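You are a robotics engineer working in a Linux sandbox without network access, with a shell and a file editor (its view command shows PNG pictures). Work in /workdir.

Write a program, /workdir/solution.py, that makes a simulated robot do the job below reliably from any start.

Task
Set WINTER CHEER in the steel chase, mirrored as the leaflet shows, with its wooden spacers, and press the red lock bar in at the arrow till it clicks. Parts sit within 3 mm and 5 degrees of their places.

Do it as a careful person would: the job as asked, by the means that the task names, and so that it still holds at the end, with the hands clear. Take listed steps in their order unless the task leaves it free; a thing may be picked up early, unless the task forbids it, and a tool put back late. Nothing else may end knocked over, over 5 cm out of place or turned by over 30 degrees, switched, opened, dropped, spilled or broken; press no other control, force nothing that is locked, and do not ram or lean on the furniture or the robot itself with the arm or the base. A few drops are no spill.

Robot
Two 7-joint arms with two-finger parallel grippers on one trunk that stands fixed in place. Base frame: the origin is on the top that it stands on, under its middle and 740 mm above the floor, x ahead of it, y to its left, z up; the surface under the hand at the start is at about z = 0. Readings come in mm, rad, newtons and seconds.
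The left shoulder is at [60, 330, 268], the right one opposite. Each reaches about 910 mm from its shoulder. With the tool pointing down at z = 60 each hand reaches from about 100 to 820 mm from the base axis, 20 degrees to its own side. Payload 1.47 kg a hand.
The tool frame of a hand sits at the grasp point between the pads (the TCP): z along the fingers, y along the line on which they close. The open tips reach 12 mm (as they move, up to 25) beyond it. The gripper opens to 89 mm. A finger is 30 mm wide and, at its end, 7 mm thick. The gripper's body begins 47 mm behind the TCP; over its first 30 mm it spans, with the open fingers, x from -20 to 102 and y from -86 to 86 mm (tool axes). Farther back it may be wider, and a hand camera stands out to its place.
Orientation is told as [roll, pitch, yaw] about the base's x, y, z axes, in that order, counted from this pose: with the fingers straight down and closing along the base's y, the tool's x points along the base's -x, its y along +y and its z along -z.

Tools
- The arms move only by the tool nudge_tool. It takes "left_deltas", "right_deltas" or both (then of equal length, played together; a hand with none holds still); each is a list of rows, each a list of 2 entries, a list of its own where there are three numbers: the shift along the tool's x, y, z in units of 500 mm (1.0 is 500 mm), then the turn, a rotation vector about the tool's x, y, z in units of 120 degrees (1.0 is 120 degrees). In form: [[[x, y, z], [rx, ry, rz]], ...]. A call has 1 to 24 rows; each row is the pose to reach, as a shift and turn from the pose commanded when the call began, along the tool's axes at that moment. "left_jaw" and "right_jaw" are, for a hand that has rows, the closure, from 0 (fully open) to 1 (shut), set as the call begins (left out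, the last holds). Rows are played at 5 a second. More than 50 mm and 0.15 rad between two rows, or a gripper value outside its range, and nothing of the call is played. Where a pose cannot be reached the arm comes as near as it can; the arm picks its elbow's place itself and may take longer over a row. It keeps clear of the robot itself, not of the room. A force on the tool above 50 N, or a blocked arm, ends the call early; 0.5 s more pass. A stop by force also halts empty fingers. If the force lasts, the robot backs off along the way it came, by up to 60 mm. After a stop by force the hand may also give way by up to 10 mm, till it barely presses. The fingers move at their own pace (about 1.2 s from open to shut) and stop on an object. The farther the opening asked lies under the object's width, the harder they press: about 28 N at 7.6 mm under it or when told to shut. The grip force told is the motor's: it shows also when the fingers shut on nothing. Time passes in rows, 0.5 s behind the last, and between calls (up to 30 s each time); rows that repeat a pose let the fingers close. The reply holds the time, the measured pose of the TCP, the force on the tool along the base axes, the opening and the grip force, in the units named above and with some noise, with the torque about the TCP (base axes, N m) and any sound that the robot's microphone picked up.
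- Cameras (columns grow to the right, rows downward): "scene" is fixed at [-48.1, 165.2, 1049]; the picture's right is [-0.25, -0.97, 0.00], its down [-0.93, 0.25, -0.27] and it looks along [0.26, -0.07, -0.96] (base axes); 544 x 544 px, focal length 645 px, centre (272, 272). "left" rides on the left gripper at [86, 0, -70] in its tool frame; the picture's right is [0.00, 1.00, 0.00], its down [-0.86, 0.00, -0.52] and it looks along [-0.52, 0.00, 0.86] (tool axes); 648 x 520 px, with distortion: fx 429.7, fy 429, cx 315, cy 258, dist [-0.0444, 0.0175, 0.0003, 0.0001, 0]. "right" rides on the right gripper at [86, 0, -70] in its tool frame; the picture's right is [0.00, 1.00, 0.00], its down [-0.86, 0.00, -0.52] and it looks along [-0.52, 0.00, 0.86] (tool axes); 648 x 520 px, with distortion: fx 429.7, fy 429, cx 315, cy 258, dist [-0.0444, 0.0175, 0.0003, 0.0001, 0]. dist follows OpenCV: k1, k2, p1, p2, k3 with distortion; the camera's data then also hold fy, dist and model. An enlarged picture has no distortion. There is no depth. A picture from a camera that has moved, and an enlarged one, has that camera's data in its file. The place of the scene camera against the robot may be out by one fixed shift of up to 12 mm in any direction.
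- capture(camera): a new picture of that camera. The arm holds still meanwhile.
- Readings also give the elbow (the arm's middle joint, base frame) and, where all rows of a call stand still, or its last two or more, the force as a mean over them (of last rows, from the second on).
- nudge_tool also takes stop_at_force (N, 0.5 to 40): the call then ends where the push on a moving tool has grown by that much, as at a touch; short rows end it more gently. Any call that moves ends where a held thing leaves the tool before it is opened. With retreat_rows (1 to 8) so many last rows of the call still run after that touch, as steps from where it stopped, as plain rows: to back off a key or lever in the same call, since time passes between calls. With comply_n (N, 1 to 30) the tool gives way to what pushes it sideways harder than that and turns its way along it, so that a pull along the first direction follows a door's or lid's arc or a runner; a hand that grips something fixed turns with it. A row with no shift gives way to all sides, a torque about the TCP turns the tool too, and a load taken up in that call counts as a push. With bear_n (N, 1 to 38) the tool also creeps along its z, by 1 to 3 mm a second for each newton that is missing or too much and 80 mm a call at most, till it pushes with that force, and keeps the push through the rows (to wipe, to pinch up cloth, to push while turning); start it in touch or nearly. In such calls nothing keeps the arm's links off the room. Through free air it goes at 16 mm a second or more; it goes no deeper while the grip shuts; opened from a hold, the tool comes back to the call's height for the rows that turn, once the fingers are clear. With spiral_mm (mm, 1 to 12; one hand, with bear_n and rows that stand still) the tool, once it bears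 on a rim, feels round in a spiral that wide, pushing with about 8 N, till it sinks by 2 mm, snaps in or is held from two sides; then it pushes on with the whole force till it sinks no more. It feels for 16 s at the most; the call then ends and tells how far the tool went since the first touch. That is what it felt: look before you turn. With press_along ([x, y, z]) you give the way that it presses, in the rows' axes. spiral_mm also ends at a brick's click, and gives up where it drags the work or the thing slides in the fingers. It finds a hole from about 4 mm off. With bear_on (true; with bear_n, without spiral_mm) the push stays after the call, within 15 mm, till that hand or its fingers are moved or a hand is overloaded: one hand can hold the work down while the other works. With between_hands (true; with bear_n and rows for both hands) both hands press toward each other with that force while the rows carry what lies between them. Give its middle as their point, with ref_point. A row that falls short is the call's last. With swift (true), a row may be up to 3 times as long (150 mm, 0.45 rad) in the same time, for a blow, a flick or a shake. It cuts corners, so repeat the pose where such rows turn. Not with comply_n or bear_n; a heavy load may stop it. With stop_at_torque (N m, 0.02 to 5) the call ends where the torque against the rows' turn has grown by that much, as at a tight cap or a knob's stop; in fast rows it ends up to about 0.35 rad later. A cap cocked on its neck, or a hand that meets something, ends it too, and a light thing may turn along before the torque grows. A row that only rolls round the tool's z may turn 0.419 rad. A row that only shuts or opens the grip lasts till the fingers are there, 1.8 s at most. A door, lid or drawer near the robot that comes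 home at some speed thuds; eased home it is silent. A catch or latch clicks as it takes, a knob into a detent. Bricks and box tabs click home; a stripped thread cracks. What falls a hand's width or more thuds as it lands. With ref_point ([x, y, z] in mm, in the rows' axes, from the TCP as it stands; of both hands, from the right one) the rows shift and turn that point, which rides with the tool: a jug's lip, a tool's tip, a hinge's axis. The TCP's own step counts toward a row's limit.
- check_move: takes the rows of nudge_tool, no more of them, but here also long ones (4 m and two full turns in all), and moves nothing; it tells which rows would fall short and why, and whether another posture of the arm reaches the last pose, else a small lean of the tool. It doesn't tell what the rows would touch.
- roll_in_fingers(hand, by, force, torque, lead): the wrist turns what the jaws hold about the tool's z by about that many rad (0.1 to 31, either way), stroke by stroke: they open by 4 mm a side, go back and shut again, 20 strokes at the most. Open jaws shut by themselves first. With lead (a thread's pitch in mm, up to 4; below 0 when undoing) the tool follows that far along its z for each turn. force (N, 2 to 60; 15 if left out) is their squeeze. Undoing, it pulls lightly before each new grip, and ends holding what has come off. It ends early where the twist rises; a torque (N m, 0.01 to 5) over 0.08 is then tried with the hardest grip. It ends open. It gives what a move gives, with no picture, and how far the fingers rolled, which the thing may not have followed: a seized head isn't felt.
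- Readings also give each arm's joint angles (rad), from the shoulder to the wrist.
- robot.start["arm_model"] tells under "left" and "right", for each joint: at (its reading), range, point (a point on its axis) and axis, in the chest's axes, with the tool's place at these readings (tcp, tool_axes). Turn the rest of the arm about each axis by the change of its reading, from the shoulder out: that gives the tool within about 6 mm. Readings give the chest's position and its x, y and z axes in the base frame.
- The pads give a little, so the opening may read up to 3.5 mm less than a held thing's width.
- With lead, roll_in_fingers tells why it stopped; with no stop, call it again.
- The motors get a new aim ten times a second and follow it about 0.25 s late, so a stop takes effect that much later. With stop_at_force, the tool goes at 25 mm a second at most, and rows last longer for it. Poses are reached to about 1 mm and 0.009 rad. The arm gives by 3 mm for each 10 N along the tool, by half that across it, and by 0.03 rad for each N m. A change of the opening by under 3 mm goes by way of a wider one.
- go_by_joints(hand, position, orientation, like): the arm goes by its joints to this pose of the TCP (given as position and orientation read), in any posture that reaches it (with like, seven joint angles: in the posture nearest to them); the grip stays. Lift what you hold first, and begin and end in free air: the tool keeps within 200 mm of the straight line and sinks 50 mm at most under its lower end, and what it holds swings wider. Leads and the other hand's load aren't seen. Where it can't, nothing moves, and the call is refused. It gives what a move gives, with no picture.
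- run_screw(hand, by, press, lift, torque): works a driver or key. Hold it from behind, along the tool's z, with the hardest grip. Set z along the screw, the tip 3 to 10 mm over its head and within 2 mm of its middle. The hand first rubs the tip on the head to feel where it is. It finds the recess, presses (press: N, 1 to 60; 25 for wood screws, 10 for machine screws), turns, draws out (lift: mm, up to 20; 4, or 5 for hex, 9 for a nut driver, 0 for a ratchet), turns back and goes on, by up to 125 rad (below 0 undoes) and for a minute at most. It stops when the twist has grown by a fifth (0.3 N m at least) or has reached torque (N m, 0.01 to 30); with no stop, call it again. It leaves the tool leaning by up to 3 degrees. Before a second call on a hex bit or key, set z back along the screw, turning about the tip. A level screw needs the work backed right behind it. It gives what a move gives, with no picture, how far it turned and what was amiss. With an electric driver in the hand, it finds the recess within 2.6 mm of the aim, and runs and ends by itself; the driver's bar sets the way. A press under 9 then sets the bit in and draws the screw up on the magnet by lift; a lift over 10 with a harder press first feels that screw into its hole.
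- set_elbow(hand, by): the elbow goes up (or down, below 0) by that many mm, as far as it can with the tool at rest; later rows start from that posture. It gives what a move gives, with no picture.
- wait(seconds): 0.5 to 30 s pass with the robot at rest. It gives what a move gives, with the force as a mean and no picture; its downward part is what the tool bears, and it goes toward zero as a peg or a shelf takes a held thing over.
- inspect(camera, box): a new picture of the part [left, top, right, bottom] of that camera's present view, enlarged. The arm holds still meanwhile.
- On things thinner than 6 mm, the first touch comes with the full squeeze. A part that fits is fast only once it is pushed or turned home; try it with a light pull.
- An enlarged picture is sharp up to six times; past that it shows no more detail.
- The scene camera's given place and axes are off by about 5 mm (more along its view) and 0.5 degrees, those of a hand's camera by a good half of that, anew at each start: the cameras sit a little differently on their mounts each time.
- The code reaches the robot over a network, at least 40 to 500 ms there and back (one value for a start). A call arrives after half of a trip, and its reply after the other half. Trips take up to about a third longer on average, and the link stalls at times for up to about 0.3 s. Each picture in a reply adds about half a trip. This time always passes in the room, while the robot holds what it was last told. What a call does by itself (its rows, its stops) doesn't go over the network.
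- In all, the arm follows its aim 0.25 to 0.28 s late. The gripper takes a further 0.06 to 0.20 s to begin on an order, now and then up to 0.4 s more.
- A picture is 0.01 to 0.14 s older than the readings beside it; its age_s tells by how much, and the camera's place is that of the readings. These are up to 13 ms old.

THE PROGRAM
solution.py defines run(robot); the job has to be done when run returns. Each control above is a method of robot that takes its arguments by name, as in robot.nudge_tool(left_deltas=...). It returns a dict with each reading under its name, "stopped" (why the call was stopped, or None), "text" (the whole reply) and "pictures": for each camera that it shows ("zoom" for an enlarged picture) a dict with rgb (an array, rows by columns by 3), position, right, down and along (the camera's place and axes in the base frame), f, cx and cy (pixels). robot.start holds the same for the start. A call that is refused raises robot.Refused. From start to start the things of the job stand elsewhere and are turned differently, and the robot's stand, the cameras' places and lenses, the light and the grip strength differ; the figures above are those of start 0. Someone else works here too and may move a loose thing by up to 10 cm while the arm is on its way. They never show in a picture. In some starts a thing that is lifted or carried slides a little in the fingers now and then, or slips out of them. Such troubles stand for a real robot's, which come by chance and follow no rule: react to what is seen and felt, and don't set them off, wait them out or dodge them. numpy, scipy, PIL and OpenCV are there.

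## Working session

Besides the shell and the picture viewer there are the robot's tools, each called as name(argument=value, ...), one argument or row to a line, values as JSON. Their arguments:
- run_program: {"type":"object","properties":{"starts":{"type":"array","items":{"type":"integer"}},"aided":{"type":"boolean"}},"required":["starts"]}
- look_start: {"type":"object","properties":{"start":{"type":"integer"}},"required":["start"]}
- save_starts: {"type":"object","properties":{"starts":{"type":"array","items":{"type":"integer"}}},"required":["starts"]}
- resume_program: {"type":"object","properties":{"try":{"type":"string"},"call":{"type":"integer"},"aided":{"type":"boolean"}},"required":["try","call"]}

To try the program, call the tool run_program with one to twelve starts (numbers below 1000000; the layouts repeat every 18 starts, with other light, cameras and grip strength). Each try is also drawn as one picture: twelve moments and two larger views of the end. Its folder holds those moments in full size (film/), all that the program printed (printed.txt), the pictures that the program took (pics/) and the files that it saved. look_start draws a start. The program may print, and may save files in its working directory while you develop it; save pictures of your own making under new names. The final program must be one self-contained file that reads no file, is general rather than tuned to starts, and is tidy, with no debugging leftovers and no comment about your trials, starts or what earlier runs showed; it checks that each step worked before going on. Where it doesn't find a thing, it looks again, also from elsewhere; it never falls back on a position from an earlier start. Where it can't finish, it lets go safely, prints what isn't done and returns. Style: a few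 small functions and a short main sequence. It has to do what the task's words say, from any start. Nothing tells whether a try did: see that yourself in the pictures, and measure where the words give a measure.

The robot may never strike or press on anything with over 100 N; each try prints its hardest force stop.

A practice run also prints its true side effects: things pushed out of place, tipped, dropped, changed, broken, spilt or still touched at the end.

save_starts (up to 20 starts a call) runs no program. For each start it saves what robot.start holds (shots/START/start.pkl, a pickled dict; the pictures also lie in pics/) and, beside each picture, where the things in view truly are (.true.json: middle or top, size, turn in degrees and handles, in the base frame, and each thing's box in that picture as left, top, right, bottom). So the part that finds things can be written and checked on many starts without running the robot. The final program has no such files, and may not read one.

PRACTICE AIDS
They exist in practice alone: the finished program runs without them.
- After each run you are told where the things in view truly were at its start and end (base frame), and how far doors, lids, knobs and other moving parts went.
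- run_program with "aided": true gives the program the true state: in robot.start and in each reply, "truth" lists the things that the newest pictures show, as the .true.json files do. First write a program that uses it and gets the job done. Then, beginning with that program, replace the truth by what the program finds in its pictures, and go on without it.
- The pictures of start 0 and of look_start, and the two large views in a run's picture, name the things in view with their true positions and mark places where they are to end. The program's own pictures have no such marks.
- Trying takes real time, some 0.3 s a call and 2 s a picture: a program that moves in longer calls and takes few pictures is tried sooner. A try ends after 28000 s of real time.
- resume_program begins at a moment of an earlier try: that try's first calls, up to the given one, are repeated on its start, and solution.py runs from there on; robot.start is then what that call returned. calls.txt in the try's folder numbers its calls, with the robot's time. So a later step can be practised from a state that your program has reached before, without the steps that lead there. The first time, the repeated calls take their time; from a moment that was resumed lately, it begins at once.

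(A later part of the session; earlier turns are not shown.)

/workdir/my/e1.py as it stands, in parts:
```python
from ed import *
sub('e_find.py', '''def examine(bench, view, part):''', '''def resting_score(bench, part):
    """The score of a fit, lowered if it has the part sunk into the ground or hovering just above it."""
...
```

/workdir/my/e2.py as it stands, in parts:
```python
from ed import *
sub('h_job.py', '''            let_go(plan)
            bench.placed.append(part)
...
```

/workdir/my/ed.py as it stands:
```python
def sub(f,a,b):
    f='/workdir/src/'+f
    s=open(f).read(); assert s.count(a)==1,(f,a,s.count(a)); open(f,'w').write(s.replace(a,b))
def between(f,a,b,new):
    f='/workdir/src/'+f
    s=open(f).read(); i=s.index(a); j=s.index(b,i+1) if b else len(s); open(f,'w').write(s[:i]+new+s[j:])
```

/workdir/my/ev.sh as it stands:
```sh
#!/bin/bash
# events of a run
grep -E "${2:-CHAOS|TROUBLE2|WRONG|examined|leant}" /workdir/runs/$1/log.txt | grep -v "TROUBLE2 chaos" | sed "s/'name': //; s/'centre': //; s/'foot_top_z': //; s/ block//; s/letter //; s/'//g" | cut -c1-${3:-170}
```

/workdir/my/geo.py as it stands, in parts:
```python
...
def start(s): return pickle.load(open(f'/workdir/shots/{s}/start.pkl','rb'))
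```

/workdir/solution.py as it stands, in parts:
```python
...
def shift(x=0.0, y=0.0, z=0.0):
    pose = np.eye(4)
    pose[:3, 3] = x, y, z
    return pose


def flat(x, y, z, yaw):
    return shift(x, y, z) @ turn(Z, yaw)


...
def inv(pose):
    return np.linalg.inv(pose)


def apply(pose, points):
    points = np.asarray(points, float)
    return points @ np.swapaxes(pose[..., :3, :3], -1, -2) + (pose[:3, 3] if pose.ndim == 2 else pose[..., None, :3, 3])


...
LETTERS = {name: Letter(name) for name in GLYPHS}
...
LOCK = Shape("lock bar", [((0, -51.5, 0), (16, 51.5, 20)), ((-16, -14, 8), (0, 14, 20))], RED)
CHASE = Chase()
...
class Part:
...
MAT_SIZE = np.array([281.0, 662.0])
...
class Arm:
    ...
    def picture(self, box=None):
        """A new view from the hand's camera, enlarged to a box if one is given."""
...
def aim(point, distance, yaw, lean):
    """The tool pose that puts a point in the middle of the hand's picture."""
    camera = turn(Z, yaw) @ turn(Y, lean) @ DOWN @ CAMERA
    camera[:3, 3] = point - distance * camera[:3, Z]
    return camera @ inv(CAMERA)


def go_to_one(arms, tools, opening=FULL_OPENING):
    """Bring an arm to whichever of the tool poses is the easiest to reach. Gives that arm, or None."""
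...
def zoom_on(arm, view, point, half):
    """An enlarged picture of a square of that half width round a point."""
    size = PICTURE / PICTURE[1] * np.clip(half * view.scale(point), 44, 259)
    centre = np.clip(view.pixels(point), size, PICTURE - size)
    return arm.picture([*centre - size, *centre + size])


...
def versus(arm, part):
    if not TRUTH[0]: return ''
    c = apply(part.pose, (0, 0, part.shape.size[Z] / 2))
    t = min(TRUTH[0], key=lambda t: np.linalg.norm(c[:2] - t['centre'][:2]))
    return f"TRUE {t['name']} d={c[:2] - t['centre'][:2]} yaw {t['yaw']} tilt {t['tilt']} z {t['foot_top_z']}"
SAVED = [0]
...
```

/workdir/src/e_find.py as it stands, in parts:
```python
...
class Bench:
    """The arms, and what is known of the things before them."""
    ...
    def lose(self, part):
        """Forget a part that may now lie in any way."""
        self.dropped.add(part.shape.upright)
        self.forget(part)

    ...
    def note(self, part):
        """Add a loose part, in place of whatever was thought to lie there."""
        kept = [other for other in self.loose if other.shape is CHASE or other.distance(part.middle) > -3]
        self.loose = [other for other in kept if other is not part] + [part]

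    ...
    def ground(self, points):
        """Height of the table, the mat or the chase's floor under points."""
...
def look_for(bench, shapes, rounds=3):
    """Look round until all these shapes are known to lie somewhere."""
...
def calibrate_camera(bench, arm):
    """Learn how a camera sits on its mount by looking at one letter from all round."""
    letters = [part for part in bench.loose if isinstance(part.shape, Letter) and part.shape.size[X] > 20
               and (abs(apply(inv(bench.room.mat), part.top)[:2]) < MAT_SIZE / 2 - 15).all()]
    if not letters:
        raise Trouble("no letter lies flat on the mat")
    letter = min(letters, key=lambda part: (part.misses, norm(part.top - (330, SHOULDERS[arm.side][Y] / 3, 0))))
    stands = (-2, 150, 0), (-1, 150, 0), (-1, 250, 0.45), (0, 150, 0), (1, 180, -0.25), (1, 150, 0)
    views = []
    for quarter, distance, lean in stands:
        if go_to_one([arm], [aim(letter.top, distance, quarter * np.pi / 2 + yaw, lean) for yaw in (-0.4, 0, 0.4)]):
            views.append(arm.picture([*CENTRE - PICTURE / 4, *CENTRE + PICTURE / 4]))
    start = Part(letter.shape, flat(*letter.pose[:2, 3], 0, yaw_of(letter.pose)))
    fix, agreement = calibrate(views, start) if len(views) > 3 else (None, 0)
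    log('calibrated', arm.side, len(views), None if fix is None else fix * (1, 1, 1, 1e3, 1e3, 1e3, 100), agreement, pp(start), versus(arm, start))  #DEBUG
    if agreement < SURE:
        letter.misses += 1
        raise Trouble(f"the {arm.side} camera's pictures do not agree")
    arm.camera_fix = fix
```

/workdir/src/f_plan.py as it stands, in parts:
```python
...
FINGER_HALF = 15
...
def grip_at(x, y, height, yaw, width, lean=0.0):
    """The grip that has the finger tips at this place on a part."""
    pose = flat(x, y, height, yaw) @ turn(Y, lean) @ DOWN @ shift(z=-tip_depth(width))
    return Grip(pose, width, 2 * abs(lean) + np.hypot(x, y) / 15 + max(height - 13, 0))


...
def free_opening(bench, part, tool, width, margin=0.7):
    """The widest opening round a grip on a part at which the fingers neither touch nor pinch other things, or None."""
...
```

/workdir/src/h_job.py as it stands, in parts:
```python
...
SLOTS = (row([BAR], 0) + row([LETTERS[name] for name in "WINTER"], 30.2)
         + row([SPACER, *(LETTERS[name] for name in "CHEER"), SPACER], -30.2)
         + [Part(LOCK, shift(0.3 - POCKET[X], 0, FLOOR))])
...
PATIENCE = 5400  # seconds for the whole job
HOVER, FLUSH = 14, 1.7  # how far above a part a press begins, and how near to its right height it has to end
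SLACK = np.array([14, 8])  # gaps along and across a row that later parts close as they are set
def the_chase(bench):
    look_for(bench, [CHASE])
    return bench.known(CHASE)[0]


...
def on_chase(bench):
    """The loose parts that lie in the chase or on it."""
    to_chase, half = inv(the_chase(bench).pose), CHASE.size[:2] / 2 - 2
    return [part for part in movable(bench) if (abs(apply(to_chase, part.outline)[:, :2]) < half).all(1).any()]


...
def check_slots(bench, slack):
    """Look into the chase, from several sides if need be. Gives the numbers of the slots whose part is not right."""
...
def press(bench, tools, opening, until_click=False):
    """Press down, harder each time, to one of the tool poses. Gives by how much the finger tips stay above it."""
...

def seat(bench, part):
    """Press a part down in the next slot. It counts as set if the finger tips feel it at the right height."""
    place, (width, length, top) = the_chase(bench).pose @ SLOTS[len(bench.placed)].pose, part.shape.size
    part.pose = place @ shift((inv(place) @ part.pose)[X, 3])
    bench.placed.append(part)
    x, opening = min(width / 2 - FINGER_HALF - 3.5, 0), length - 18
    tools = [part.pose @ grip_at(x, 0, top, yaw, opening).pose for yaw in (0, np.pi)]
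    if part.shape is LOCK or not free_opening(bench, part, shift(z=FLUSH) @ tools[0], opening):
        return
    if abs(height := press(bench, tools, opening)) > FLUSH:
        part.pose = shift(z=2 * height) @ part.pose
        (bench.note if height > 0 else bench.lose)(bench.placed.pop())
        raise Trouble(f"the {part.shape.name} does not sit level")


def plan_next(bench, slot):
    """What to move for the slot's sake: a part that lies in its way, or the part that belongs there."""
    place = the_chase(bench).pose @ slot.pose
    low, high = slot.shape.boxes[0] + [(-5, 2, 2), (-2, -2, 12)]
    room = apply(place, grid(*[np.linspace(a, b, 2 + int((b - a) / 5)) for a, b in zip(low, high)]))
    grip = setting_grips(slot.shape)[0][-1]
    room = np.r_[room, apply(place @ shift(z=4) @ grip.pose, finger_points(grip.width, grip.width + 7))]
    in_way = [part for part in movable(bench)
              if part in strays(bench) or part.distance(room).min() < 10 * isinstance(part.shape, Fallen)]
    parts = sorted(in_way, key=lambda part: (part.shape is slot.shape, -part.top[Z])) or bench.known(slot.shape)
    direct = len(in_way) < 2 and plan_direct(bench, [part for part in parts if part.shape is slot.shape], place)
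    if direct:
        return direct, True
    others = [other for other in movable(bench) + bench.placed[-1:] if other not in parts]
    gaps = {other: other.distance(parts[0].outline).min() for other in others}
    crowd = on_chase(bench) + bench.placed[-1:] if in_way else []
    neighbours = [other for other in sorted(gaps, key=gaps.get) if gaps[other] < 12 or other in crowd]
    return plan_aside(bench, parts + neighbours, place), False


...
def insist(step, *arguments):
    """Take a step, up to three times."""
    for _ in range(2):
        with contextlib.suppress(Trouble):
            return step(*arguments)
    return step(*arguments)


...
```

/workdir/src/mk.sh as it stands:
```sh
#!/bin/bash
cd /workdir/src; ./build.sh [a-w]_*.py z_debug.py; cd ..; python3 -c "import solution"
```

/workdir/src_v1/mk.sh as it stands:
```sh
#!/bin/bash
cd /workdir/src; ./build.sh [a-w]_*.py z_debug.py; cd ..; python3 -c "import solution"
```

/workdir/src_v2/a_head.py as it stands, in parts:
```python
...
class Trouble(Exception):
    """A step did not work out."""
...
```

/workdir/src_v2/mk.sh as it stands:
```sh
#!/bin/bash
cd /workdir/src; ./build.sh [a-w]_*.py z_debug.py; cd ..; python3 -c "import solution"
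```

```bash
cd /workdir; my/ev.sh 035_start160 "found|pressed|TROUBLE2|WRONG|PLAN|calibrated" 150 | head -90
```

```text
274 found spacing bar(285.0 -53.9 -0.1 / 0.1 3.8 2.4) 0.86 0.82; 
282 found R(510.8 -359.3 -2.9 / 0.2 -0.4 44.0) 0.97 0.78; 
287 found F(426.8 -168.5 -0.2 / 0.2 -0.6 -89.3) 0.97 0.99; 
292 found W(342.4 -22.1 1.1 / 0.3 -2.0 -0.1) 0.94 0.69; 
296 found C(327.4 -83.6 1.5 / -3.4 -0.5 0.3) 0.94 0.66; 
300 found chase(278.8 -54.3 -0.9 / -0.6 -1.0 0.3) 0.95 0.89; 
302 found spacing bar(287.3 -55.4 6.0 / -2.8 -0.8 0.8) 0.87 0.87; 
308 found R(223.5 -24.2 6.6 / 0.1 -0.9 0.4) 0.95 0.96; 
313 found E(247.2 -26.1 7.2 / -4.8 1.5 -0.4) 0.98 0.79; 
325 found lock bar(368.8 256.0 0.9 / 3.9 -1.2 -88.1) 0.97 0.88; 
327 found E(369.0 305.6 2.2 / -0.1 0.1 -100.3) 0.97 0.99; 
330 found U(270.4 263.8 2.5 / -0.6 0.1 -93.0) 0.98 0.97; 
334 found spacer(538.6 197.4 -1.9 / -0.4 0.4 175.6) 0.95 0.82; 
336 found H(420.9 198.6 2.2 / 0.8 -0.5 -94.9) 0.97 0.96; 
339 found E(367.7 145.7 1.8 / -1.0 -0.4 47.5) 0.98 0.83; 
347 found N(297.9 -25.6 8.0 / -3.8 -0.4 1.4) 0.97 0.82; 
349 found T(272.0 -25.6 7.5 / -2.1 1.4 1.0) 0.96 0.75; 
354 found M(268.7 -229.2 -0.8 / 0.6 -0.1 -93.1) 0.97 0.96; 
373 found C(332.1 -84.5 8.8 / -5.4 -0.1 0.7) 0.97 0.84; 
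444 found spacer(357.0 -80.8 9.9 / -1.6 -3.1 1.3) 0.69 0.84; 
502 calibrated left 6 [-0.9  -5.26  2.34 -0.34  5.7   0.08  0.65] 0.94 E(368.0 143.1 0.0 / 0.0 0.0 47.3) 0.00 0.00; 
518 calibrated right 6 [  1.09  -5.39   6.11   4.06 -18.43   1.45   1.78] 0.2 C(332.1 -84.5 0.0 / 0.0 0.0 0.7) 0.00 0.00; 
532 calibrated right 6 [-0.93 -5.08  4.91 -6.33 -6.56 -2.31  0.67] 0.79 W(342.4 -22.1 0.0 / 0.0 0.0 -0.1) 0.00 0.00; 
542 PLAN R(225.5 -24.6 11.3 / 0.5 -1.4 0.8) 0.91 0.80; left (-9.0 -0.0 35.1 / 180.0 0.0 -0.0) 2.11 (291.0 81.0 0.0 / 0.0 0.0 0.0)
553 TROUBLE2 there is no room for the fingers
560 PLAN E(250.1 -24.7 12.1 / -0.9 0.0 0.0) 0.96 0.83; right (-0.8 -0.0 38.1 / 180.0 20.1 -0.0) 4.36 (313.0 81.0 0.0 / 0.0 0.0 180.0)
570 TROUBLE2 the E is not where it was seen
575 found E(244.7 -26.2 5.3 / -1.7 1.0 0.1) 0.97 0.75; 
600 found C(327.8 -87.2 7.1 / -8.1 1.0 0.5) 0.97 0.87; 
649 PLAN spacer(357.0 -80.8 9.9 / -1.6 -3.1 1.3) 0.69 0.84; right (9.0 -0.0 38.7 / 180.0 0.0 -0.0) 4.81 (291.0 81.0 0.0 / 0.0 0.0 0.0)
661 TROUBLE2 there is no room for the fingers
665 pressed 5 False 10.39
667 pressed 10 False 10.39
670 pressed 20 False 10.29
670 TROUBLE2 the W does not sit level
676 PLAN N(297.9 -25.6 8.0 / -3.8 -0.4 1.4) 0.97 0.82; left (0.8 0.0 35.1 / 180.0 20.1 180.0) 4.04 (291.0 81.0 0.0 / 0.0 0.0 180.0)
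686 TROUBLE2 there is no room for the fingers
694 PLAN C(327.8 -87.2 7.1 / -8.1 1.0 0.5) 0.97 0.87; left (-0.0 -0.0 36.2 / -180.0 0.0 -90.0) 1.78 (269.0 81.0 0.0 / 0.0 0.0 90.0)
701 TROUBLE2 there is no room for the fingers
708 PLAN C(330.1 -86.2 11.5 / -7.6 -0.0 1.2) 0.97 0.87; right (-0.0 -0.0 39.2 / -180.0 0.0 -90.0) 1.72 (291.0 81.0 0.0 / 0.0 0.0 180.0)
718 TROUBLE2 there is no room for the fingers
757 found C(329.6 -85.1 8.7 / -4.0 -0.4 0.5) 0.97 0.86; 
829 PLAN W(342.4 -24.3 21.1 / 0.3 -0.3 0.4) 0.94 0.69; right (0.0 -0.0 33.1 / 180.0 0.0 -0.0) 1.25 (291.0 81.0 0.0 / 0.0 0.0 180.0)
837 TROUBLE2 the W is not where it was seen
844 found W(344.0 -23.3 6.5 / 0.8 -1.2 0.7) 0.96 0.93; 
920 pressed 5 False 3.49
923 pressed 10 False 3.49
926 pressed 20 False 3.59
927 TROUBLE2 the W does not sit level
934 PLAN W(344.0 -24.7 14.7 / -0.1 -0.6 0.5) 0.96 0.93; right (0.0 0.0 33.2 / 180.0 0.0 90.0) 1.23 (291.0 81.0 0.0 / 0.0 0.0 -90.0)
943 TROUBLE2 the hand does not get to the part
949 pressed 5 False 10.84
950 pressed 10 False 10.74
954 pressed 20 False 10.74
954 TROUBLE2 the W does not sit level
960 PLAN C(329.6 -85.1 8.7 / -4.0 -0.4 0.5) 0.97 0.86; right (0.0 -0.0 33.6 / 180.0 0.0 -0.0) 1.93 (269.0 81.0 0.0 / 0.0 0.0 180.0)
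968 TROUBLE2 there is no room for the fingers
1006 found C(329.1 -84.1 3.7 / -5.6 -0.2 -0.4) 0.95 0.71; 
1079 PLAN C(330.2 -86.4 10.9 / -8.9 -0.5 0.7) 0.95 0.83; left (0.0 0.0 39.2 / 180.0 0.0 90.0) 1.85 (291.0 81.0 0.0 / 0.0 0.0 180.0)
1104 PLAN spacer(360.1 -84.2 4.5 / -0.8 -3.0 1.1) 0.69 0.84; right (0.0 0.0 37.0 / 180.0 0.0 90.0) 1.65 (445.0 15.0 0.0 / 0.0 0.0 180.0)
1112 TROUBLE2 there is no room for the fingers
1702 PLAN N(297.2 -24.4 7.3 / 0.4 -1.7 0.3) 0.97 0.82; right (9.0 -0.0 33.1 / 180.0 0.0 -0.0) 2.12 (445.0 15.0 0.0 / 0.0 0.0 180.0)
1710 TROUBLE2 there is no room for the fingers
1719 found N(297.1 -23.4 3.5 / 0.4 -3.0 0.4) 0.97 0.87; 
1802 PLAN W(343.3 -23.3 21.7 / -0.4 -0.4 0.3) 0.96 0.93; left (0.0 -0.0 33.1 / 180.0 0.0 -0.0) 1.11 (445.0 -7.0 0.0 / 0.0 0.0 -90.0)
1810 TROUBLE2 there is no room for the fingers
1818 found W(339.6 -24.5 4.8 / -1.9 4.2 0.1) 0.96 0.84; 
1887 PLAN W(339.6 -24.5 4.8 / -1.9 4.2 0.1) 0.96 0.84; left (0.0 0.0 39.7 / 180.0 0.0 90.0) 2.7 (445.0 -7.0 0.0 / 0.0 0.0 90.0)
1898 TROUBLE2 there is no room for the fingers
```

```bash
cd /workdir/my; python3 - <<'EOF'
from ed import *
sub('e_find.py','''               and (abs(apply(inv(bench.room.mat), part.top)[:2]) < MAT_SIZE / 2 - 15).all()]''','''               and not bench.ground(part.corners).any()
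               and (abs(apply(inv(bench.room.mat), part.top)[:2]) < MAT_SIZE / 2 - 15).all()]''')
sub('h_job.py','HOVER, FLUSH = 14, 1.7','HOVER, FLUSH = 14, 2')
EOF
cd ..; src/mk.sh; cat >> solution.py <<'EOF'

def run(robot):
    bench = Bench(robot)
    insist(measure_room, bench)
    look_for(bench, [CHASE, LETTERS['F'], LETTERS['H'], LETTERS['U'], LOCK], rounds=1)
    for arm in bench.arms:
        insist(calibrate_camera, bench, arm)
    chase = the_chase(bench)
    bench.loose = [p for p in bench.loose if p not in on_chase(bench)]
    bench.placed = [Part(s.shape, chase.pose @ s.pose) for s in SLOTS[:8]]
    print(check_slots(bench, SLACK))
    c = Part(SLOTS[8].shape, chase.pose @ SLOTS[8].pose @ shift(-4))
    print(versus(None, c))
    try: seat(bench, c)
    except Trouble as t: print(t)
    print(check_slots(bench, SLACK)); print(versus(None, c))
EOF
```

```text
(no output)
```

resume_program(
  try="033_start160",
  call=338,
  aided=true,
)

```text
start 160: the program ran to its end; ended at 679 s after 93 calls; force stops 0; side effects: none; picture: runs/036_start160/film.png
truly, at the start (base frame, mm): steel chase middle [278.0, -55.0, 7.0], turned 1.0 degrees; letter w block middle [423.0, -256.0, 12.0], turned -149.0 degrees; letter i block middle [202.0, 163.0, 11.0], turned 101.0 degrees; letter n block middle [261.0, -161.0, 12.0], turned -107.0 degrees; letter t block middle [177.0, -256.0, 10.0], turned 155.0 degrees; letter e block middle [370.0, 311.0, 12.0], turned -100.0 degrees; letter r block middle [513.0, -357.0, 10.0], turned 44.0 degrees; spacing block middle [536.0, 193.0, 7.0], turned -5.0 degrees; letter c block middle [220.0, -358.0, 11.0], turned 132.0 degrees; letter h block middle [420.0, 194.0, 12.0], turned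 -95.0 degrees; letter e block middle [367.0, 141.0, 12.0], turned 48.0 degrees; letter e block middle [429.0, -385.0, 10.0], turned -4.0 degrees; letter r block middle [265.0, 58.0, 12.0], turned 164.0 degrees; spacing block middle [175.0, -191.0, 7.0], turned 67.0 degrees; spacing bar middle [419.0, -3.0, 8.0], turned -91.0 degrees; lock bar middle [369.0, 262.0, 10.0], turned -89.0 degrees
truly, at the end (base frame, mm): steel chase middle [278.0, -55.0, 7.0], turned 1.0 degrees; letter w block middle [343.0, -24.0, 20.0], turned 1.0 degrees; letter i block middle [316.0, -24.0, 19.0], turned -179.0 degrees; letter n block middle [296.0, -25.0, 19.0], turned 1.0 degrees; letter t block middle [271.0, -26.0, 19.0], turned 1.0 degrees; letter e block middle [370.0, 311.0, 12.0], turned -100.0 degrees; letter r block middle [513.0, -357.0, 10.0], turned 44.0 degrees; spacing block middle [536.0, 193.0, 7.0], turned -5.0 degrees; letter c block middle [332.0, -85.0, 19.0], turned 1.0 degrees; letter h block middle [420.0, 194.0, 12.0], turned -95.0 degrees; letter e block middle [367.0, 141.0, 12.0], turned 48.0 degrees; letter e block middle [247.0, -26.0, 18.0], turned 1.0 degrees; letter r block middle [223.0, -26.0, 18.0], turned 1.0 degrees; spacing block middle [356.0, -85.0, 17.0], turned 1.0 degrees; spacing bar middle [287.0, -55.0, 15.0], turned -179.0 degrees; lock bar middle [369.0, 262.0, 10.0], turned -89.0 degrees
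[]
TRUE letter c block d=[ 2.01 -1.24] yaw 1.0 tilt 7 z [9.0, 37.0]
the C does not sit level
[]
TRUE letter c block d=[ 0.01 -0.24] yaw 1.0 tilt 1 z [8.0, 31.0]
```

```bash
cd /workdir; grep -E "calibrated|chase chase" runs/036_start160/log.txt | cut -c1-160;  grep -B4 -A1 pressed runs/036_start160/log.txt | cut -c1-260
```

```text
120 calibrated left 6 [-1.13 -4.82  2.22  1.8   6.5  -0.07  0.77] 0.96 E(367.9 145.6 0.0 / 0.0 0.0 47.6) 0.00 0.00; TRUE letter e block d=[0.86 4.64] yaw 48.0 t
153 calibrated right 6 [-1.85 -0.61 -0.25 -0.68  1.   -2.35  0.07] 0.95 F(427.1 -167.6 0.0 / 0.0 0.0 -89.2) 0.00 0.00; TRUE spacing block d=[ 71.06 -82.58] yaw 
156 chase chase(278.4 -55.4 -0.8 / 0.2 -0.6 0.4) 0.95 0.89; change (-0.3 -1.1 0.2 / 1.0 0.5 0.1) TRUE steel chase d=[ 0.3 -0.4] yaw 1.0 tilt 1 z [-2.0, 16.0]
178 chase chase(278.7 -55.5 -0.6 / -0.2 -0.6 0.4) 0.95 0.96; change (0.4 -0.1 0.2 / -0.4 0.0 0.0) TRUE steel chase d=[ 0.66 -0.44] yaw 1.0 tilt 1 z [-2.0, 16.0]
156 slot spacer (-1.3 -0.3 -0.0 / -0.0 0.1 0.3) 0.94 0.89 TRUE spacing block d=[-0.74 -0.4 ] yaw 1.0 tilt 1 z [8.0, 26.0]
159 leg right 663.5 (325.9 -85.1 66.9 / -179.7 -0.7 0.4) off 0.09 err [-0.26  0.29 -0.17] w 88.9 
160 nudge right 665.4 [0. 0. 0.] -> (326.0 -85.0 66.8 / -179.7 -0.7 0.4) err [-0.16  0.39 -0.27] F [ 0.   0.7 -0.1] w 23.9 0.1 
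163 nudge right 669.2 [-0.21  0.06 21.  ] -> (325.7 -85.2 56.2 / -179.8 -0.7 0.4) err [0. 0. 0.] F [-0.4 -0.1  0. ] w 23.9 0.0 stopped in row 16 (right hand): the force on the tool changed by as much as was asked; the commanded pose now 
163 pressed 5 False 3.13
166 nudge right 671.1 [ 0.33  0.22 10.13] -> (326.4 -84.8 56.1 / -179.8 -0.7 0.4) err [0. 0. 0.] F [-1.1 -0.1  0.5] w 23.9 0.3 stopped in row 7 (right hand): the force on the tool changed by as much as was asked; the commanded pose now l
166 pressed 10 False 3.03
172 nudge right 674.6 [-0.37  0.61 10.02] -> (326.3 -85.2 56.1 / -179.9 -0.7 0.4) err [0. 0. 0.] F [-0.6 -0.6  0.8] w 23.9 0.1 stopped in row 13 (right hand): the force on the tool changed by as much as was asked; the commanded pose now 
172 pressed 20 False 3.03
174 nudge right 675.5 [ -0.01   0.16 -10.97] -> (326.3 -86.4 66.3 / -179.7 -0.3 0.5) err [ 0.14 -1.01 -0.77] F [ 0.7  0.3 -0.7] w 23.9 0.1 
```

```bash
cd /workdir/my; python3 - <<'EOF'
from ed import *
between('h_job.py','def seat(bench, part):','def plan_next','''def seat(bench, part):
    """Press a part down in the next slot. It counts as set if the finger tips feel it at the right height."""
    place, shape = the_chase(bench).pose @ SLOTS[len(bench.placed)].pose, part.shape
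    part.pose = place @ shift((inv(place) @ part.pose)[X, 3])
    bench.placed.append(part)
    x, top, opening = min(shape.size[X] / 2 - FINGER_HALF - 3.5, 0), shape.solids[..., Z].max(), shape.size[Y] - 18
    tools = [part.pose @ grip_at(x, 0, top, yaw, opening).pose for yaw in (0, np.pi)]
    if shape is LOCK or not free_opening(bench, part, shift(z=FLUSH) @ tools[0], opening):
        return
    height = press(bench, tools, opening)
    if height > FLUSH:
        bench.note(replace(bench.placed.pop(), pose=shift(z=max(height, 3)) @ part.pose))
        raise Trouble(f"the {shape.name} does not go down")
    if height < -FLUSH:
        bench.lose(bench.placed.pop())
        raise Trouble(f"the {shape.name} does not stand in its slot")


''')
EOF
cd ..; src/mk.sh
```

```text
(no output)
```

run_program(
  starts=[169,170,171,172,175,178],
)

```text
start 169: the program ran to its end; ended at 885 s after 585 calls; force stops 0; side effects: none; picture: runs/037_start169/film.png
truly, at the start (base frame, mm): steel chase middle [270.0, -60.0, 8.0], turned -89.0 degrees; letter w block middle [306.0, -301.0, 12.0], turned 132.0 degrees; letter i block middle [412.0, 153.0, 12.0], turned 51.0 degrees; letter n block middle [61.0, -169.0, 10.0], turned 63.0 degrees; letter t block middle [424.0, -168.0, 12.0], turned -90.0 degrees; letter e block middle [171.0, 266.0, 12.0], turned 112.0 degrees; letter r block middle [224.0, -363.0, 12.0], turned -163.0 degrees; spacing block middle [442.0, 2.0, 9.0], turned -70.0 degrees; letter c block middle [435.0, -49.0, 12.0], turned -175.0 degrees; letter h block middle [191.0, 83.0, 12.0], turned 0.0 degrees; letter e block middle [362.0, 83.0, 12.0], turned -8.0 degrees; letter e block middle [467.0, -356.0, 11.0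], turned 127.0 degrees; letter r block middle [152.0, -172.0, 11.0], turned -110.0 degrees; spacing block middle [284.0, -236.0, 9.0], turned -66.0 degrees; spacing bar middle [386.0, -50.0, 8.0], turned -95.0 degrees; lock bar middle [341.0, 200.0, 10.0], turned -19.0 degrees
truly, at the end (base frame, mm): steel chase middle [270.0, -60.0, 8.0], turned -89.0 degrees; letter w block middle [302.0, -125.0, 20.0], turned -89.0 degrees; letter i block middle [302.0, -97.0, 20.0], turned 91.0 degrees; letter n block middle [301.0, -77.0, 20.0], turned -89.0 degrees; letter t block middle [301.0, -52.0, 20.0], turned -89.0 degrees; letter e block middle [240.0, -44.0, 20.0], turned -89.0 degrees; letter r block middle [300.0, -4.0, 20.0], turned -89.0 degrees; spacing block middle [239.0, 1.0, 17.0], turned 91.0 degrees; letter c block middle [241.0, -118.0, 20.0], turned -89.0 degrees; letter h block middle [240.0, -92.0, 20.0], turned -89.0 degrees; letter e block middle [240.0, -67.0, 20.0], turned -89.0 degrees; letter e block middle [301.0, -28.0, 20.0], turned -89.0 degrees; letter r block middle [239.0, -20.0, 20.0], turned -89.0 degrees; spacing block middle [241.0, -138.0, 17.0], turned 91.0 degrees; spacing bar middle [271.0, -68.0, 16.0], turned 91.0 degrees; lock bar middle [269.0, 26.0, 18.0], turned -89.0 degrees

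start 170: the program ran to its end; ended at 999 s after 576 calls; force stops 0; side effects: none; picture: runs/037_start170/film.png
truly, at the start (base frame, mm): steel chase middle [275.0, -9.0, 8.0], turned -89.0 degrees; letter w block middle [321.0, -326.0, 12.0], turned -42.0 degrees; letter i block middle [272.0, 212.0, 12.0], turned -174.0 degrees; letter n block middle [129.0, -9.0, 10.0], turned 52.0 degrees; letter t block middle [183.0, -162.0, 10.0], turned 124.0 degrees; letter e block middle [119.0, 64.0, 10.0], turned 177.0 degrees; letter r block middle [495.0, -356.0, 11.0], turned 165.0 degrees; spacing block middle [52.0, 106.0, 7.0], turned 142.0 degrees; letter c block middle [401.0, -260.0, 12.0], turned 111.0 degrees; letter h block middle [444.0, -114.0, 12.0], turned -177.0 degrees; letter e block middle [357.0, 286.0, 12.0], turned -122.0 degrees; letter e block middle [541.0, -298.0, 10.0], turned 84.0 degrees; letter r block middle [534.0, 282.0, 10.0], turned -58.0 degrees; spacing block middle [301.0, -155.0, 9.0], turned -26.0 degrees; spacing bar middle [458.0, 5.0, 8.0], turned 61.0 degrees; lock bar middle [327.0, 182.0, 10.0], turned -10.0 degrees
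truly, at the end (base frame, mm): steel chase middle [275.0, -9.0, 8.0], turned -89.0 degrees; letter w block middle [307.0, -73.0, 20.0], turned -89.0 degrees; letter i block middle [307.0, -46.0, 20.0], turned -89.0 degrees; letter n block middle [306.0, -26.0, 20.0], turned -89.0 degrees; letter t block middle [306.0, -1.0, 20.0], turned -89.0 degrees; letter e block middle [244.0, 7.0, 20.0], turned -90.0 degrees; letter r block middle [305.0, 47.0, 20.0], turned -89.0 degrees; spacing block middle [244.0, 52.0, 17.0], turned -89.0 degrees; letter c block middle [245.0, -67.0, 20.0], turned -89.0 degrees; letter h block middle [245.0, -41.0, 20.0], turned -89.0 degrees; letter e block middle [245.0, -16.0, 20.0], turned -90.0 degrees; letter e block middle [305.0, 23.0, 20.0], turned -89.0 degrees; letter r block middle [245.0, 31.0, 20.0], turned -89.0 degrees; spacing block middle [246.0, -88.0, 17.0], turned 91.0 degrees; spacing bar middle [276.0, -17.0, 16.0], turned -89.0 degrees; lock bar middle [273.0, 77.0, 18.0], turned -89.0 degrees

start 171: the program ran to its end; ended at 861 s after 589 calls; force stops 0; side effects: none; picture: runs/037_start171/film.png
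truly, at the start (base frame, mm): steel chase middle [321.0, -23.0, 8.0], turned -91.0 degrees; letter w block middle [429.0, -249.0, 12.0], turned 80.0 degrees; letter i block middle [488.0, 30.0, 12.0], turned 56.0 degrees; letter n block middle [194.0, -341.0, 10.0], turned -174.0 degrees; letter t block middle [168.0, -139.0, 10.0], turned 76.0 degrees; letter e block middle [323.0, 157.0, 12.0], turned -88.0 degrees; letter r block middle [264.0, -370.0, 10.0], turned 99.0 degrees; spacing block middle [179.0, 164.0, 7.0], turned 105.0 degrees; letter c block middle [527.0, -288.0, 10.0], turned 45.0 degrees; letter h block middle [434.0, 128.0, 12.0], turned -68.0 degrees; letter e block middle [533.0, 256.0, 10.0], turned -37.0 degrees; letter e block middle [310.0, -288.0, 12.0], turned -97.0 degrees; letter r block middle [405.0, 218.0, 12.0], turned -99.0 degrees; spacing block middle [251.0, -172.0, 9.0], turned 94.0 degrees; spacing bar middle [426.0, 4.0, 8.0], turned -94.0 degrees; lock bar middle [392.0, 304.0, 10.0], turned -100.0 degrees
truly, at the end (base frame, mm): steel chase middle [321.0, -23.0, 8.0], turned -91.0 degrees; letter w block middle [351.0, -89.0, 20.0], turned -91.0 degrees; letter i block middle [351.0, -62.0, 20.0], turned 89.0 degrees; letter n block middle [352.0, -42.0, 20.0], turned 89.0 degrees; letter t block middle [352.0, -17.0, 20.0], turned -91.0 degrees; letter e block middle [352.0, 7.0, 20.0], turned -91.0 degrees; letter r block middle [291.0, 18.0, 20.0], turned -91.0 degrees; spacing block middle [289.0, -101.0, 17.0], turned -91.0 degrees; letter c block middle [290.0, -81.0, 20.0], turned -91.0 degrees; letter h block middle [290.0, -54.0, 20.0], turned -91.0 degrees; letter e block middle [292.0, -7.0, 20.0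], turned -91.0 degrees; letter e block middle [290.0, -30.0, 20.0], turned -91.0 degrees; letter r block middle [353.0, 32.0, 20.0], turned -91.0 degrees; spacing block middle [293.0, 39.0, 17.0], turned -91.0 degrees; spacing bar middle [322.0, -32.0, 16.0], turned 89.0 degrees; lock bar middle [323.0, 62.0, 18.0], turned -91.0 degrees

start 172: the program ran to its end; ended at 1265 s after 821 calls; force stops 0; side effects: none; picture: runs/037_start172/film.png
truly, at the start (base frame, mm): steel chase middle [216.0, 30.0, 8.0], turned -91.0 degrees; letter w block middle [51.0, -118.0, 10.0], turned 180.0 degrees; letter i block middle [241.0, 267.0, 12.0], turned 128.0 degrees; letter n block middle [257.0, -136.0, 12.0], turned 122.0 degrees; letter t block middle [382.0, 41.0, 12.0], turned 95.0 degrees; letter e block middle [80.0, 238.0, 10.0], turned -51.0 degrees; spacing block middle [353.0, 216.0, 9.0], turned 168.0 degrees; letter c block middle [202.0, 190.0, 12.0], turned 116.0 degrees; letter h block middle [440.0, 287.0, 10.0], turned -60.0 degrees; letter e block middle [14.0, 199.0, 10.0], turned 151.0 degrees; letter r block middle [100.0, 30.0, 11.0], turned -29.0 degrees; spacing block middle [333.0, -194.0, 9.0], turned -94.0 degrees; spacing bar middle [324.0, 94.0, 8.0], turned -93.0 degrees; lock bar middle [246.0, 368.0, 10.0], turned -95.0 degrees; letter f block middle [328.0, -116.0, 12.0], turned -89.0 degrees; leaflet middle [531.0, 14.0, 131.0], turned -90.0 degrees
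truly, at the end (base frame, mm): steel chase middle [216.0, 30.0, 8.0], turned -91.0 degrees; letter w block middle [246.0, -36.0, 20.0], turned -91.0 degrees; letter i block middle [246.0, -9.0, 20.0], turned 89.0 degrees; letter n block middle [246.0, 11.0, 20.0], turned -91.0 degrees; letter t block middle [247.0, 36.0, 20.0], turned -91.0 degrees; letter e block middle [186.0, 46.0, 20.0], turned -91.0 degrees; letter r block middle [247.0, 84.0, 20.0], turned -91.0 degrees; spacing block middle [187.0, 92.0, 17.0], turned -91.0 degrees; letter c block middle [184.0, -28.0, 20.0], turned -91.0 degrees; letter h block middle [186.0, -2.0, 20.0], turned -91.0 degrees; letter e block middle [185.0, 23.0, 20.0], turned -91.0 degrees; letter e block middle [247.0, 60.0, 20.0], turned -91.0 degrees; letter r block middle [186.0, 70.0, 20.0], turned -91.0 degrees; spacing block middle [185.0, -48.0, 17.0], turned 89.0 degrees; spacing bar middle [216.0, 21.0, 16.0], turned 89.0 degrees; lock bar middle [217.0, 115.0, 18.0], turned -91.0 degrees

start 175: the program ran to its end; ended at 845 s after 551 calls; force stops 0; side effects: none; picture: runs/037_start175/film.png
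truly, at the start (base frame, mm): steel chase middle [221.0, -82.0, 7.0], turned -8.0 degrees; letter w block middle [390.0, -253.0, 12.0], turned 164.0 degrees; letter i block middle [369.0, -135.0, 12.0], turned 9.0 degrees; letter n block middle [334.0, 78.0, 12.0], turned -176.0 degrees; letter t block middle [486.0, -39.0, 12.0], turned 156.0 degrees; letter e block middle [380.0, 15.0, 12.0], turned -4.0 degrees; letter r block middle [390.0, -439.0, 10.0], turned 166.0 degrees; spacing block middle [214.0, 204.0, 9.0], turned 72.0 degrees; letter c block middle [313.0, -369.0, 10.0], turned -91.0 degrees; letter h block middle [352.0, 223.0, 12.0], turned 58.0 degrees; letter e block middle [452.0, 206.0, 12.0], turned 117.0 degrees; letter e block middle [294.0, -317.0, 12.0], turned -80.0 degrees; letter r block middle [472.0, 125.0, 12.0], turned -154.0 degrees; spacing block middle [227.0, -292.0, 9.0], turned -71.0 degrees; spacing bar middle [429.0, -10.0, 8.0], turned -90.0 degrees; lock bar middle [375.0, 287.0, 10.0], turned -84.0 degrees
truly, at the end (base frame, mm): steel chase middle [221.0, -82.0, 7.0], turned -8.0 degrees; letter w block middle [290.0, -61.0, 20.0], turned -7.0 degrees; letter i block middle [263.0, -57.0, 19.0], turned 172.0 degrees; letter n block middle [243.0, -54.0, 19.0], turned -8.0 degrees; letter t block middle [218.0, -51.0, 19.0], turned -8.0 degrees; letter e block middle [195.0, -48.0, 18.0], turned -8.0 degrees; letter r block middle [176.0, -106.0, 18.0], turned -8.0 degrees; spacing block middle [295.0, -123.0, 17.0], turned -8.0 degrees; letter c block middle [274.0, -120.0, 19.0], turned -8.0 degrees; letter h block middle [248.0, -117.0, 19.0], turned -8.0 degrees; letter e block middle [224.0, -113.0, 19.0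], turned -8.0 degrees; letter e block middle [201.0, -110.0, 19.0], turned -8.0 degrees; letter r block middle [170.0, -45.0, 18.0], turned -8.0 degrees; spacing block middle [156.0, -104.0, 15.0], turned 172.0 degrees; spacing bar middle [229.0, -83.0, 15.0], turned 172.0 degrees; lock bar middle [136.0, -71.0, 16.0], turned -8.0 degrees

start 178: the program ran to its end; ended at 1107 s after 637 calls; force stops 0; side effects: none; picture: runs/037_start178/film.png
truly, at the start (base frame, mm): steel chase middle [278.0, -55.0, 7.0], turned 1.0 degrees; letter w block middle [423.0, -256.0, 12.0], turned -149.0 degrees; letter i block middle [202.0, 163.0, 11.0], turned 101.0 degrees; letter n block middle [261.0, -161.0, 12.0], turned -107.0 degrees; letter t block middle [177.0, -256.0, 10.0], turned 155.0 degrees; letter e block middle [370.0, 311.0, 12.0], turned -100.0 degrees; letter r block middle [513.0, -357.0, 10.0], turned 44.0 degrees; spacing block middle [536.0, 193.0, 7.0], turned -5.0 degrees; letter c block middle [220.0, -358.0, 11.0], turned 132.0 degrees; letter h block middle [420.0, 194.0, 12.0], turned -95.0 degrees; letter e block middle [367.0, 141.0, 12.0], turned 48.0 degrees; letter e block middle [429.0, -385.0, 10.0], turned -4.0 degrees; letter r block middle [265.0, 58.0, 12.0], turned 164.0 degrees; spacing block middle [175.0, -191.0, 7.0], turned 67.0 degrees; spacing bar middle [419.0, -3.0, 8.0], turned -91.0 degrees; lock bar middle [369.0, 263.0, 10.0], turned -88.0 degrees
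truly, at the end (base frame, mm): steel chase middle [278.0, -55.0, 7.0], turned 1.0 degrees; letter w block middle [343.0, -24.0, 20.0], turned 1.0 degrees; letter i block middle [316.0, -24.0, 19.0], turned 1.0 degrees; letter n block middle [296.0, -24.0, 19.0], turned 1.0 degrees; letter t block middle [271.0, -25.0, 19.0], turned 1.0 degrees; letter e block middle [263.0, -86.0, 19.0], turned 1.0 degrees; letter r block middle [239.0, -85.0, 18.0], turned 1.0 degrees; spacing block middle [218.0, -87.0, 15.0], turned -180.0 degrees; letter c block middle [337.0, -85.0, 19.0], turned 1.0 degrees; letter h block middle [311.0, -85.0, 19.0], turned 1.0 degrees; letter e block middle [286.0, -85.0, 19.0], turned 1.0 degrees; letter e block middle [247.0, -25.0, 18.0], turned 1.0 degrees; letter r block middle [222.0, -25.0, 18.0], turned 1.0 degrees; spacing block middle [357.0, -84.0, 17.0], turned 1.0 degrees; spacing bar middle [287.0, -54.0, 15.0], turned -179.0 degrees; lock bar middle [193.0, -56.0, 16.0], turned 1.0 degrees
```

```bash
cd /workdir/runs; for d in 037*; do echo $d $(grep " pressed " $d/log.txt | awk '{printf "%s%s ", ($3==5?"":"("$3")"), $5}'); ../my/ev.sh $d "TROUBLE2|WRONG|SLIDE" 130; done; grep -h "read ('N'" 037*/log.txt | cut -c1-120 | head -40
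```

```text
037_start169 -0.2 0.22 0.45 0.51 0.42 0.34 0.44 0.2 0.53 0.74 0.45 0.83 0.76 -0.32 0.24
037_start170 -0.46 -0.61 0.14 -0.28 -0.3 -0.36 0.65 -0.2 0.5 0.61 0.69 0.47 0.59 -0.9 0.14
037_start171 -0.03 0.27 0.24 0.28 0.49 0.35 0.01 0.3 0.51 0.55 -0.03 0.63 0.29 0.22 0.53
037_start172 -0.37 0.61 0.38 0.45 0.26 0.31 0.57 -0.29 -0.06 0.01 0.22 0.25 0.48 0.02 0.3
409 TROUBLE2 the I is not where it was seen
607 TROUBLE2 stopped (left hand): the held thing left the tool; the commanded pose is now the measured one
774 TROUBLE2 go_by_joints was refused for the right arm: it found no way there; nothing moved
969 TROUBLE2 there is no room for the fingers
037_start175 -0.47 0.48 0.11 0.25 0.23 0.46 -0.03 -0.16 -0.06 -0.11 -0.16 -0.06 0.0 0.01 0.12
037_start178 -1.21 -0.63 -0.2 -0.81 0.42 -0.85 -0.85 -1.23 0.15 -0.7 0.07 -1.01 0.49 0.12 -0.01
473 TROUBLE2 the T is not where it was seen
127 read ('N', 0.81, 0.88) ('N', 0.81, 0.89) ('N', 0.79, 0.83)
411 read ('N', 0.78, 0.91) ('N', 0.78, 0.91) ('N', 0.76, 0.88)
414 read ('N', 0.71, 0.85) ('N', 0.71, 0.85) ('N', 0.69, 0.83)
154 read ('N', 0.77, 0.95) ('N', 0.77, 0.96) ('N', 0.76, 0.93)
455 read ('N', 0.76, 0.91) ('N', 0.76, 0.91) ('N', 0.75, 0.91)
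458 read ('N', 0.78, 0.91) ('N', 0.78, 0.92) ('N', 0.76, 0.91)
494 read ('N', 0.61, 0.94) ('N', 0.61, 0.94) ('N', 0.6, 0.94)
497 read ('N', 0.58, 0.91) ('N', 0.58, 0.91) ('N', 0.57, 0.91)
199 read ('N', 0.85, 0.87) ('N', 0.85, 0.87) ('N', 0.84, 0.88)
412 read ('N', 0.74, 0.89) ('N', 0.74, 0.9) ('N', 0.74, 0.91)
415 read ('N', 0.68, 0.88) ('N', 0.68, 0.88) ('N', 0.67, 0.88)
449 read ('N', 0.67, 0.95) ('N', 0.67, 0.95) ('N', 0.66, 0.93)
453 read ('N', 0.62, 0.93) ('N', 0.62, 0.93) ('N', 0.62, 0.93)
115 read ('N', 0.78, 0.93) ('N', 0.78, 0.93) ('N', 0.76, 0.91)
485 read ('N', 0.64, 0.95) ('N', 0.64, 0.95) ('N', 0.64, 0.95)
489 read ('N', 0.62, 0.94) ('N', 0.62, 0.94) ('N', 0.61, 0.93)
106 read ('N', 0.79, 0.9) ('N', 0.79, 0.89) ('N', 0.77, 0.9)
415 read ('N', 0.66, 0.96) ('N', 0.66, 0.95) ('N', 0.65, 0.95)
417 read ('N', 0.6, 0.95) ('N', 0.6, 0.95) ('N', 0.6, 0.94)
147 read ('N', 0.85, 0.94) ('N', 0.85, 0.95) ('N', 0.85, 0.9)
419 read ('N', 0.67, 0.97) ('N', 0.67, 0.97) ('N', 0.65, 0.94)
423 read ('N', 0.65, 0.96) ('N', 0.65, 0.96) ('N', 0.64, 0.91)
```

```bash
cd /workdir; src/mk.sh; cat >> solution.py <<'EOF'

def run(robot):
    bench = Bench(robot)
    t = robot.start['truth']; t = t['things'] if isinstance(t, dict) else t
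    n = [x for x in t if x['name'].startswith('letter n')][0]
    insist(measure_room, bench)
    part = Part(LETTERS['N'], flat(*n['centre'][:2], n['foot_top_z'][0], np.radians(n['yaw'])))
    out = []
    for yaw in (0, 0.8, 1.6, 2.4, 3.1, 3.9, 4.7, 5.5):
        if arm := go_to_one(bench.arms, [aim(part.top, 170, yaw, 0)]) or go_to_one(bench.arms, [aim(part.top, 170, yaw, -0.2)]):
            view = arm.picture()
            zoom_on(arm, view, part.top, 32)
            out.append(SAVED[0])
    pickle.dump((part.pose, out), open('n.pkl', 'wb'))
EOF
```

```text
(no output)
```

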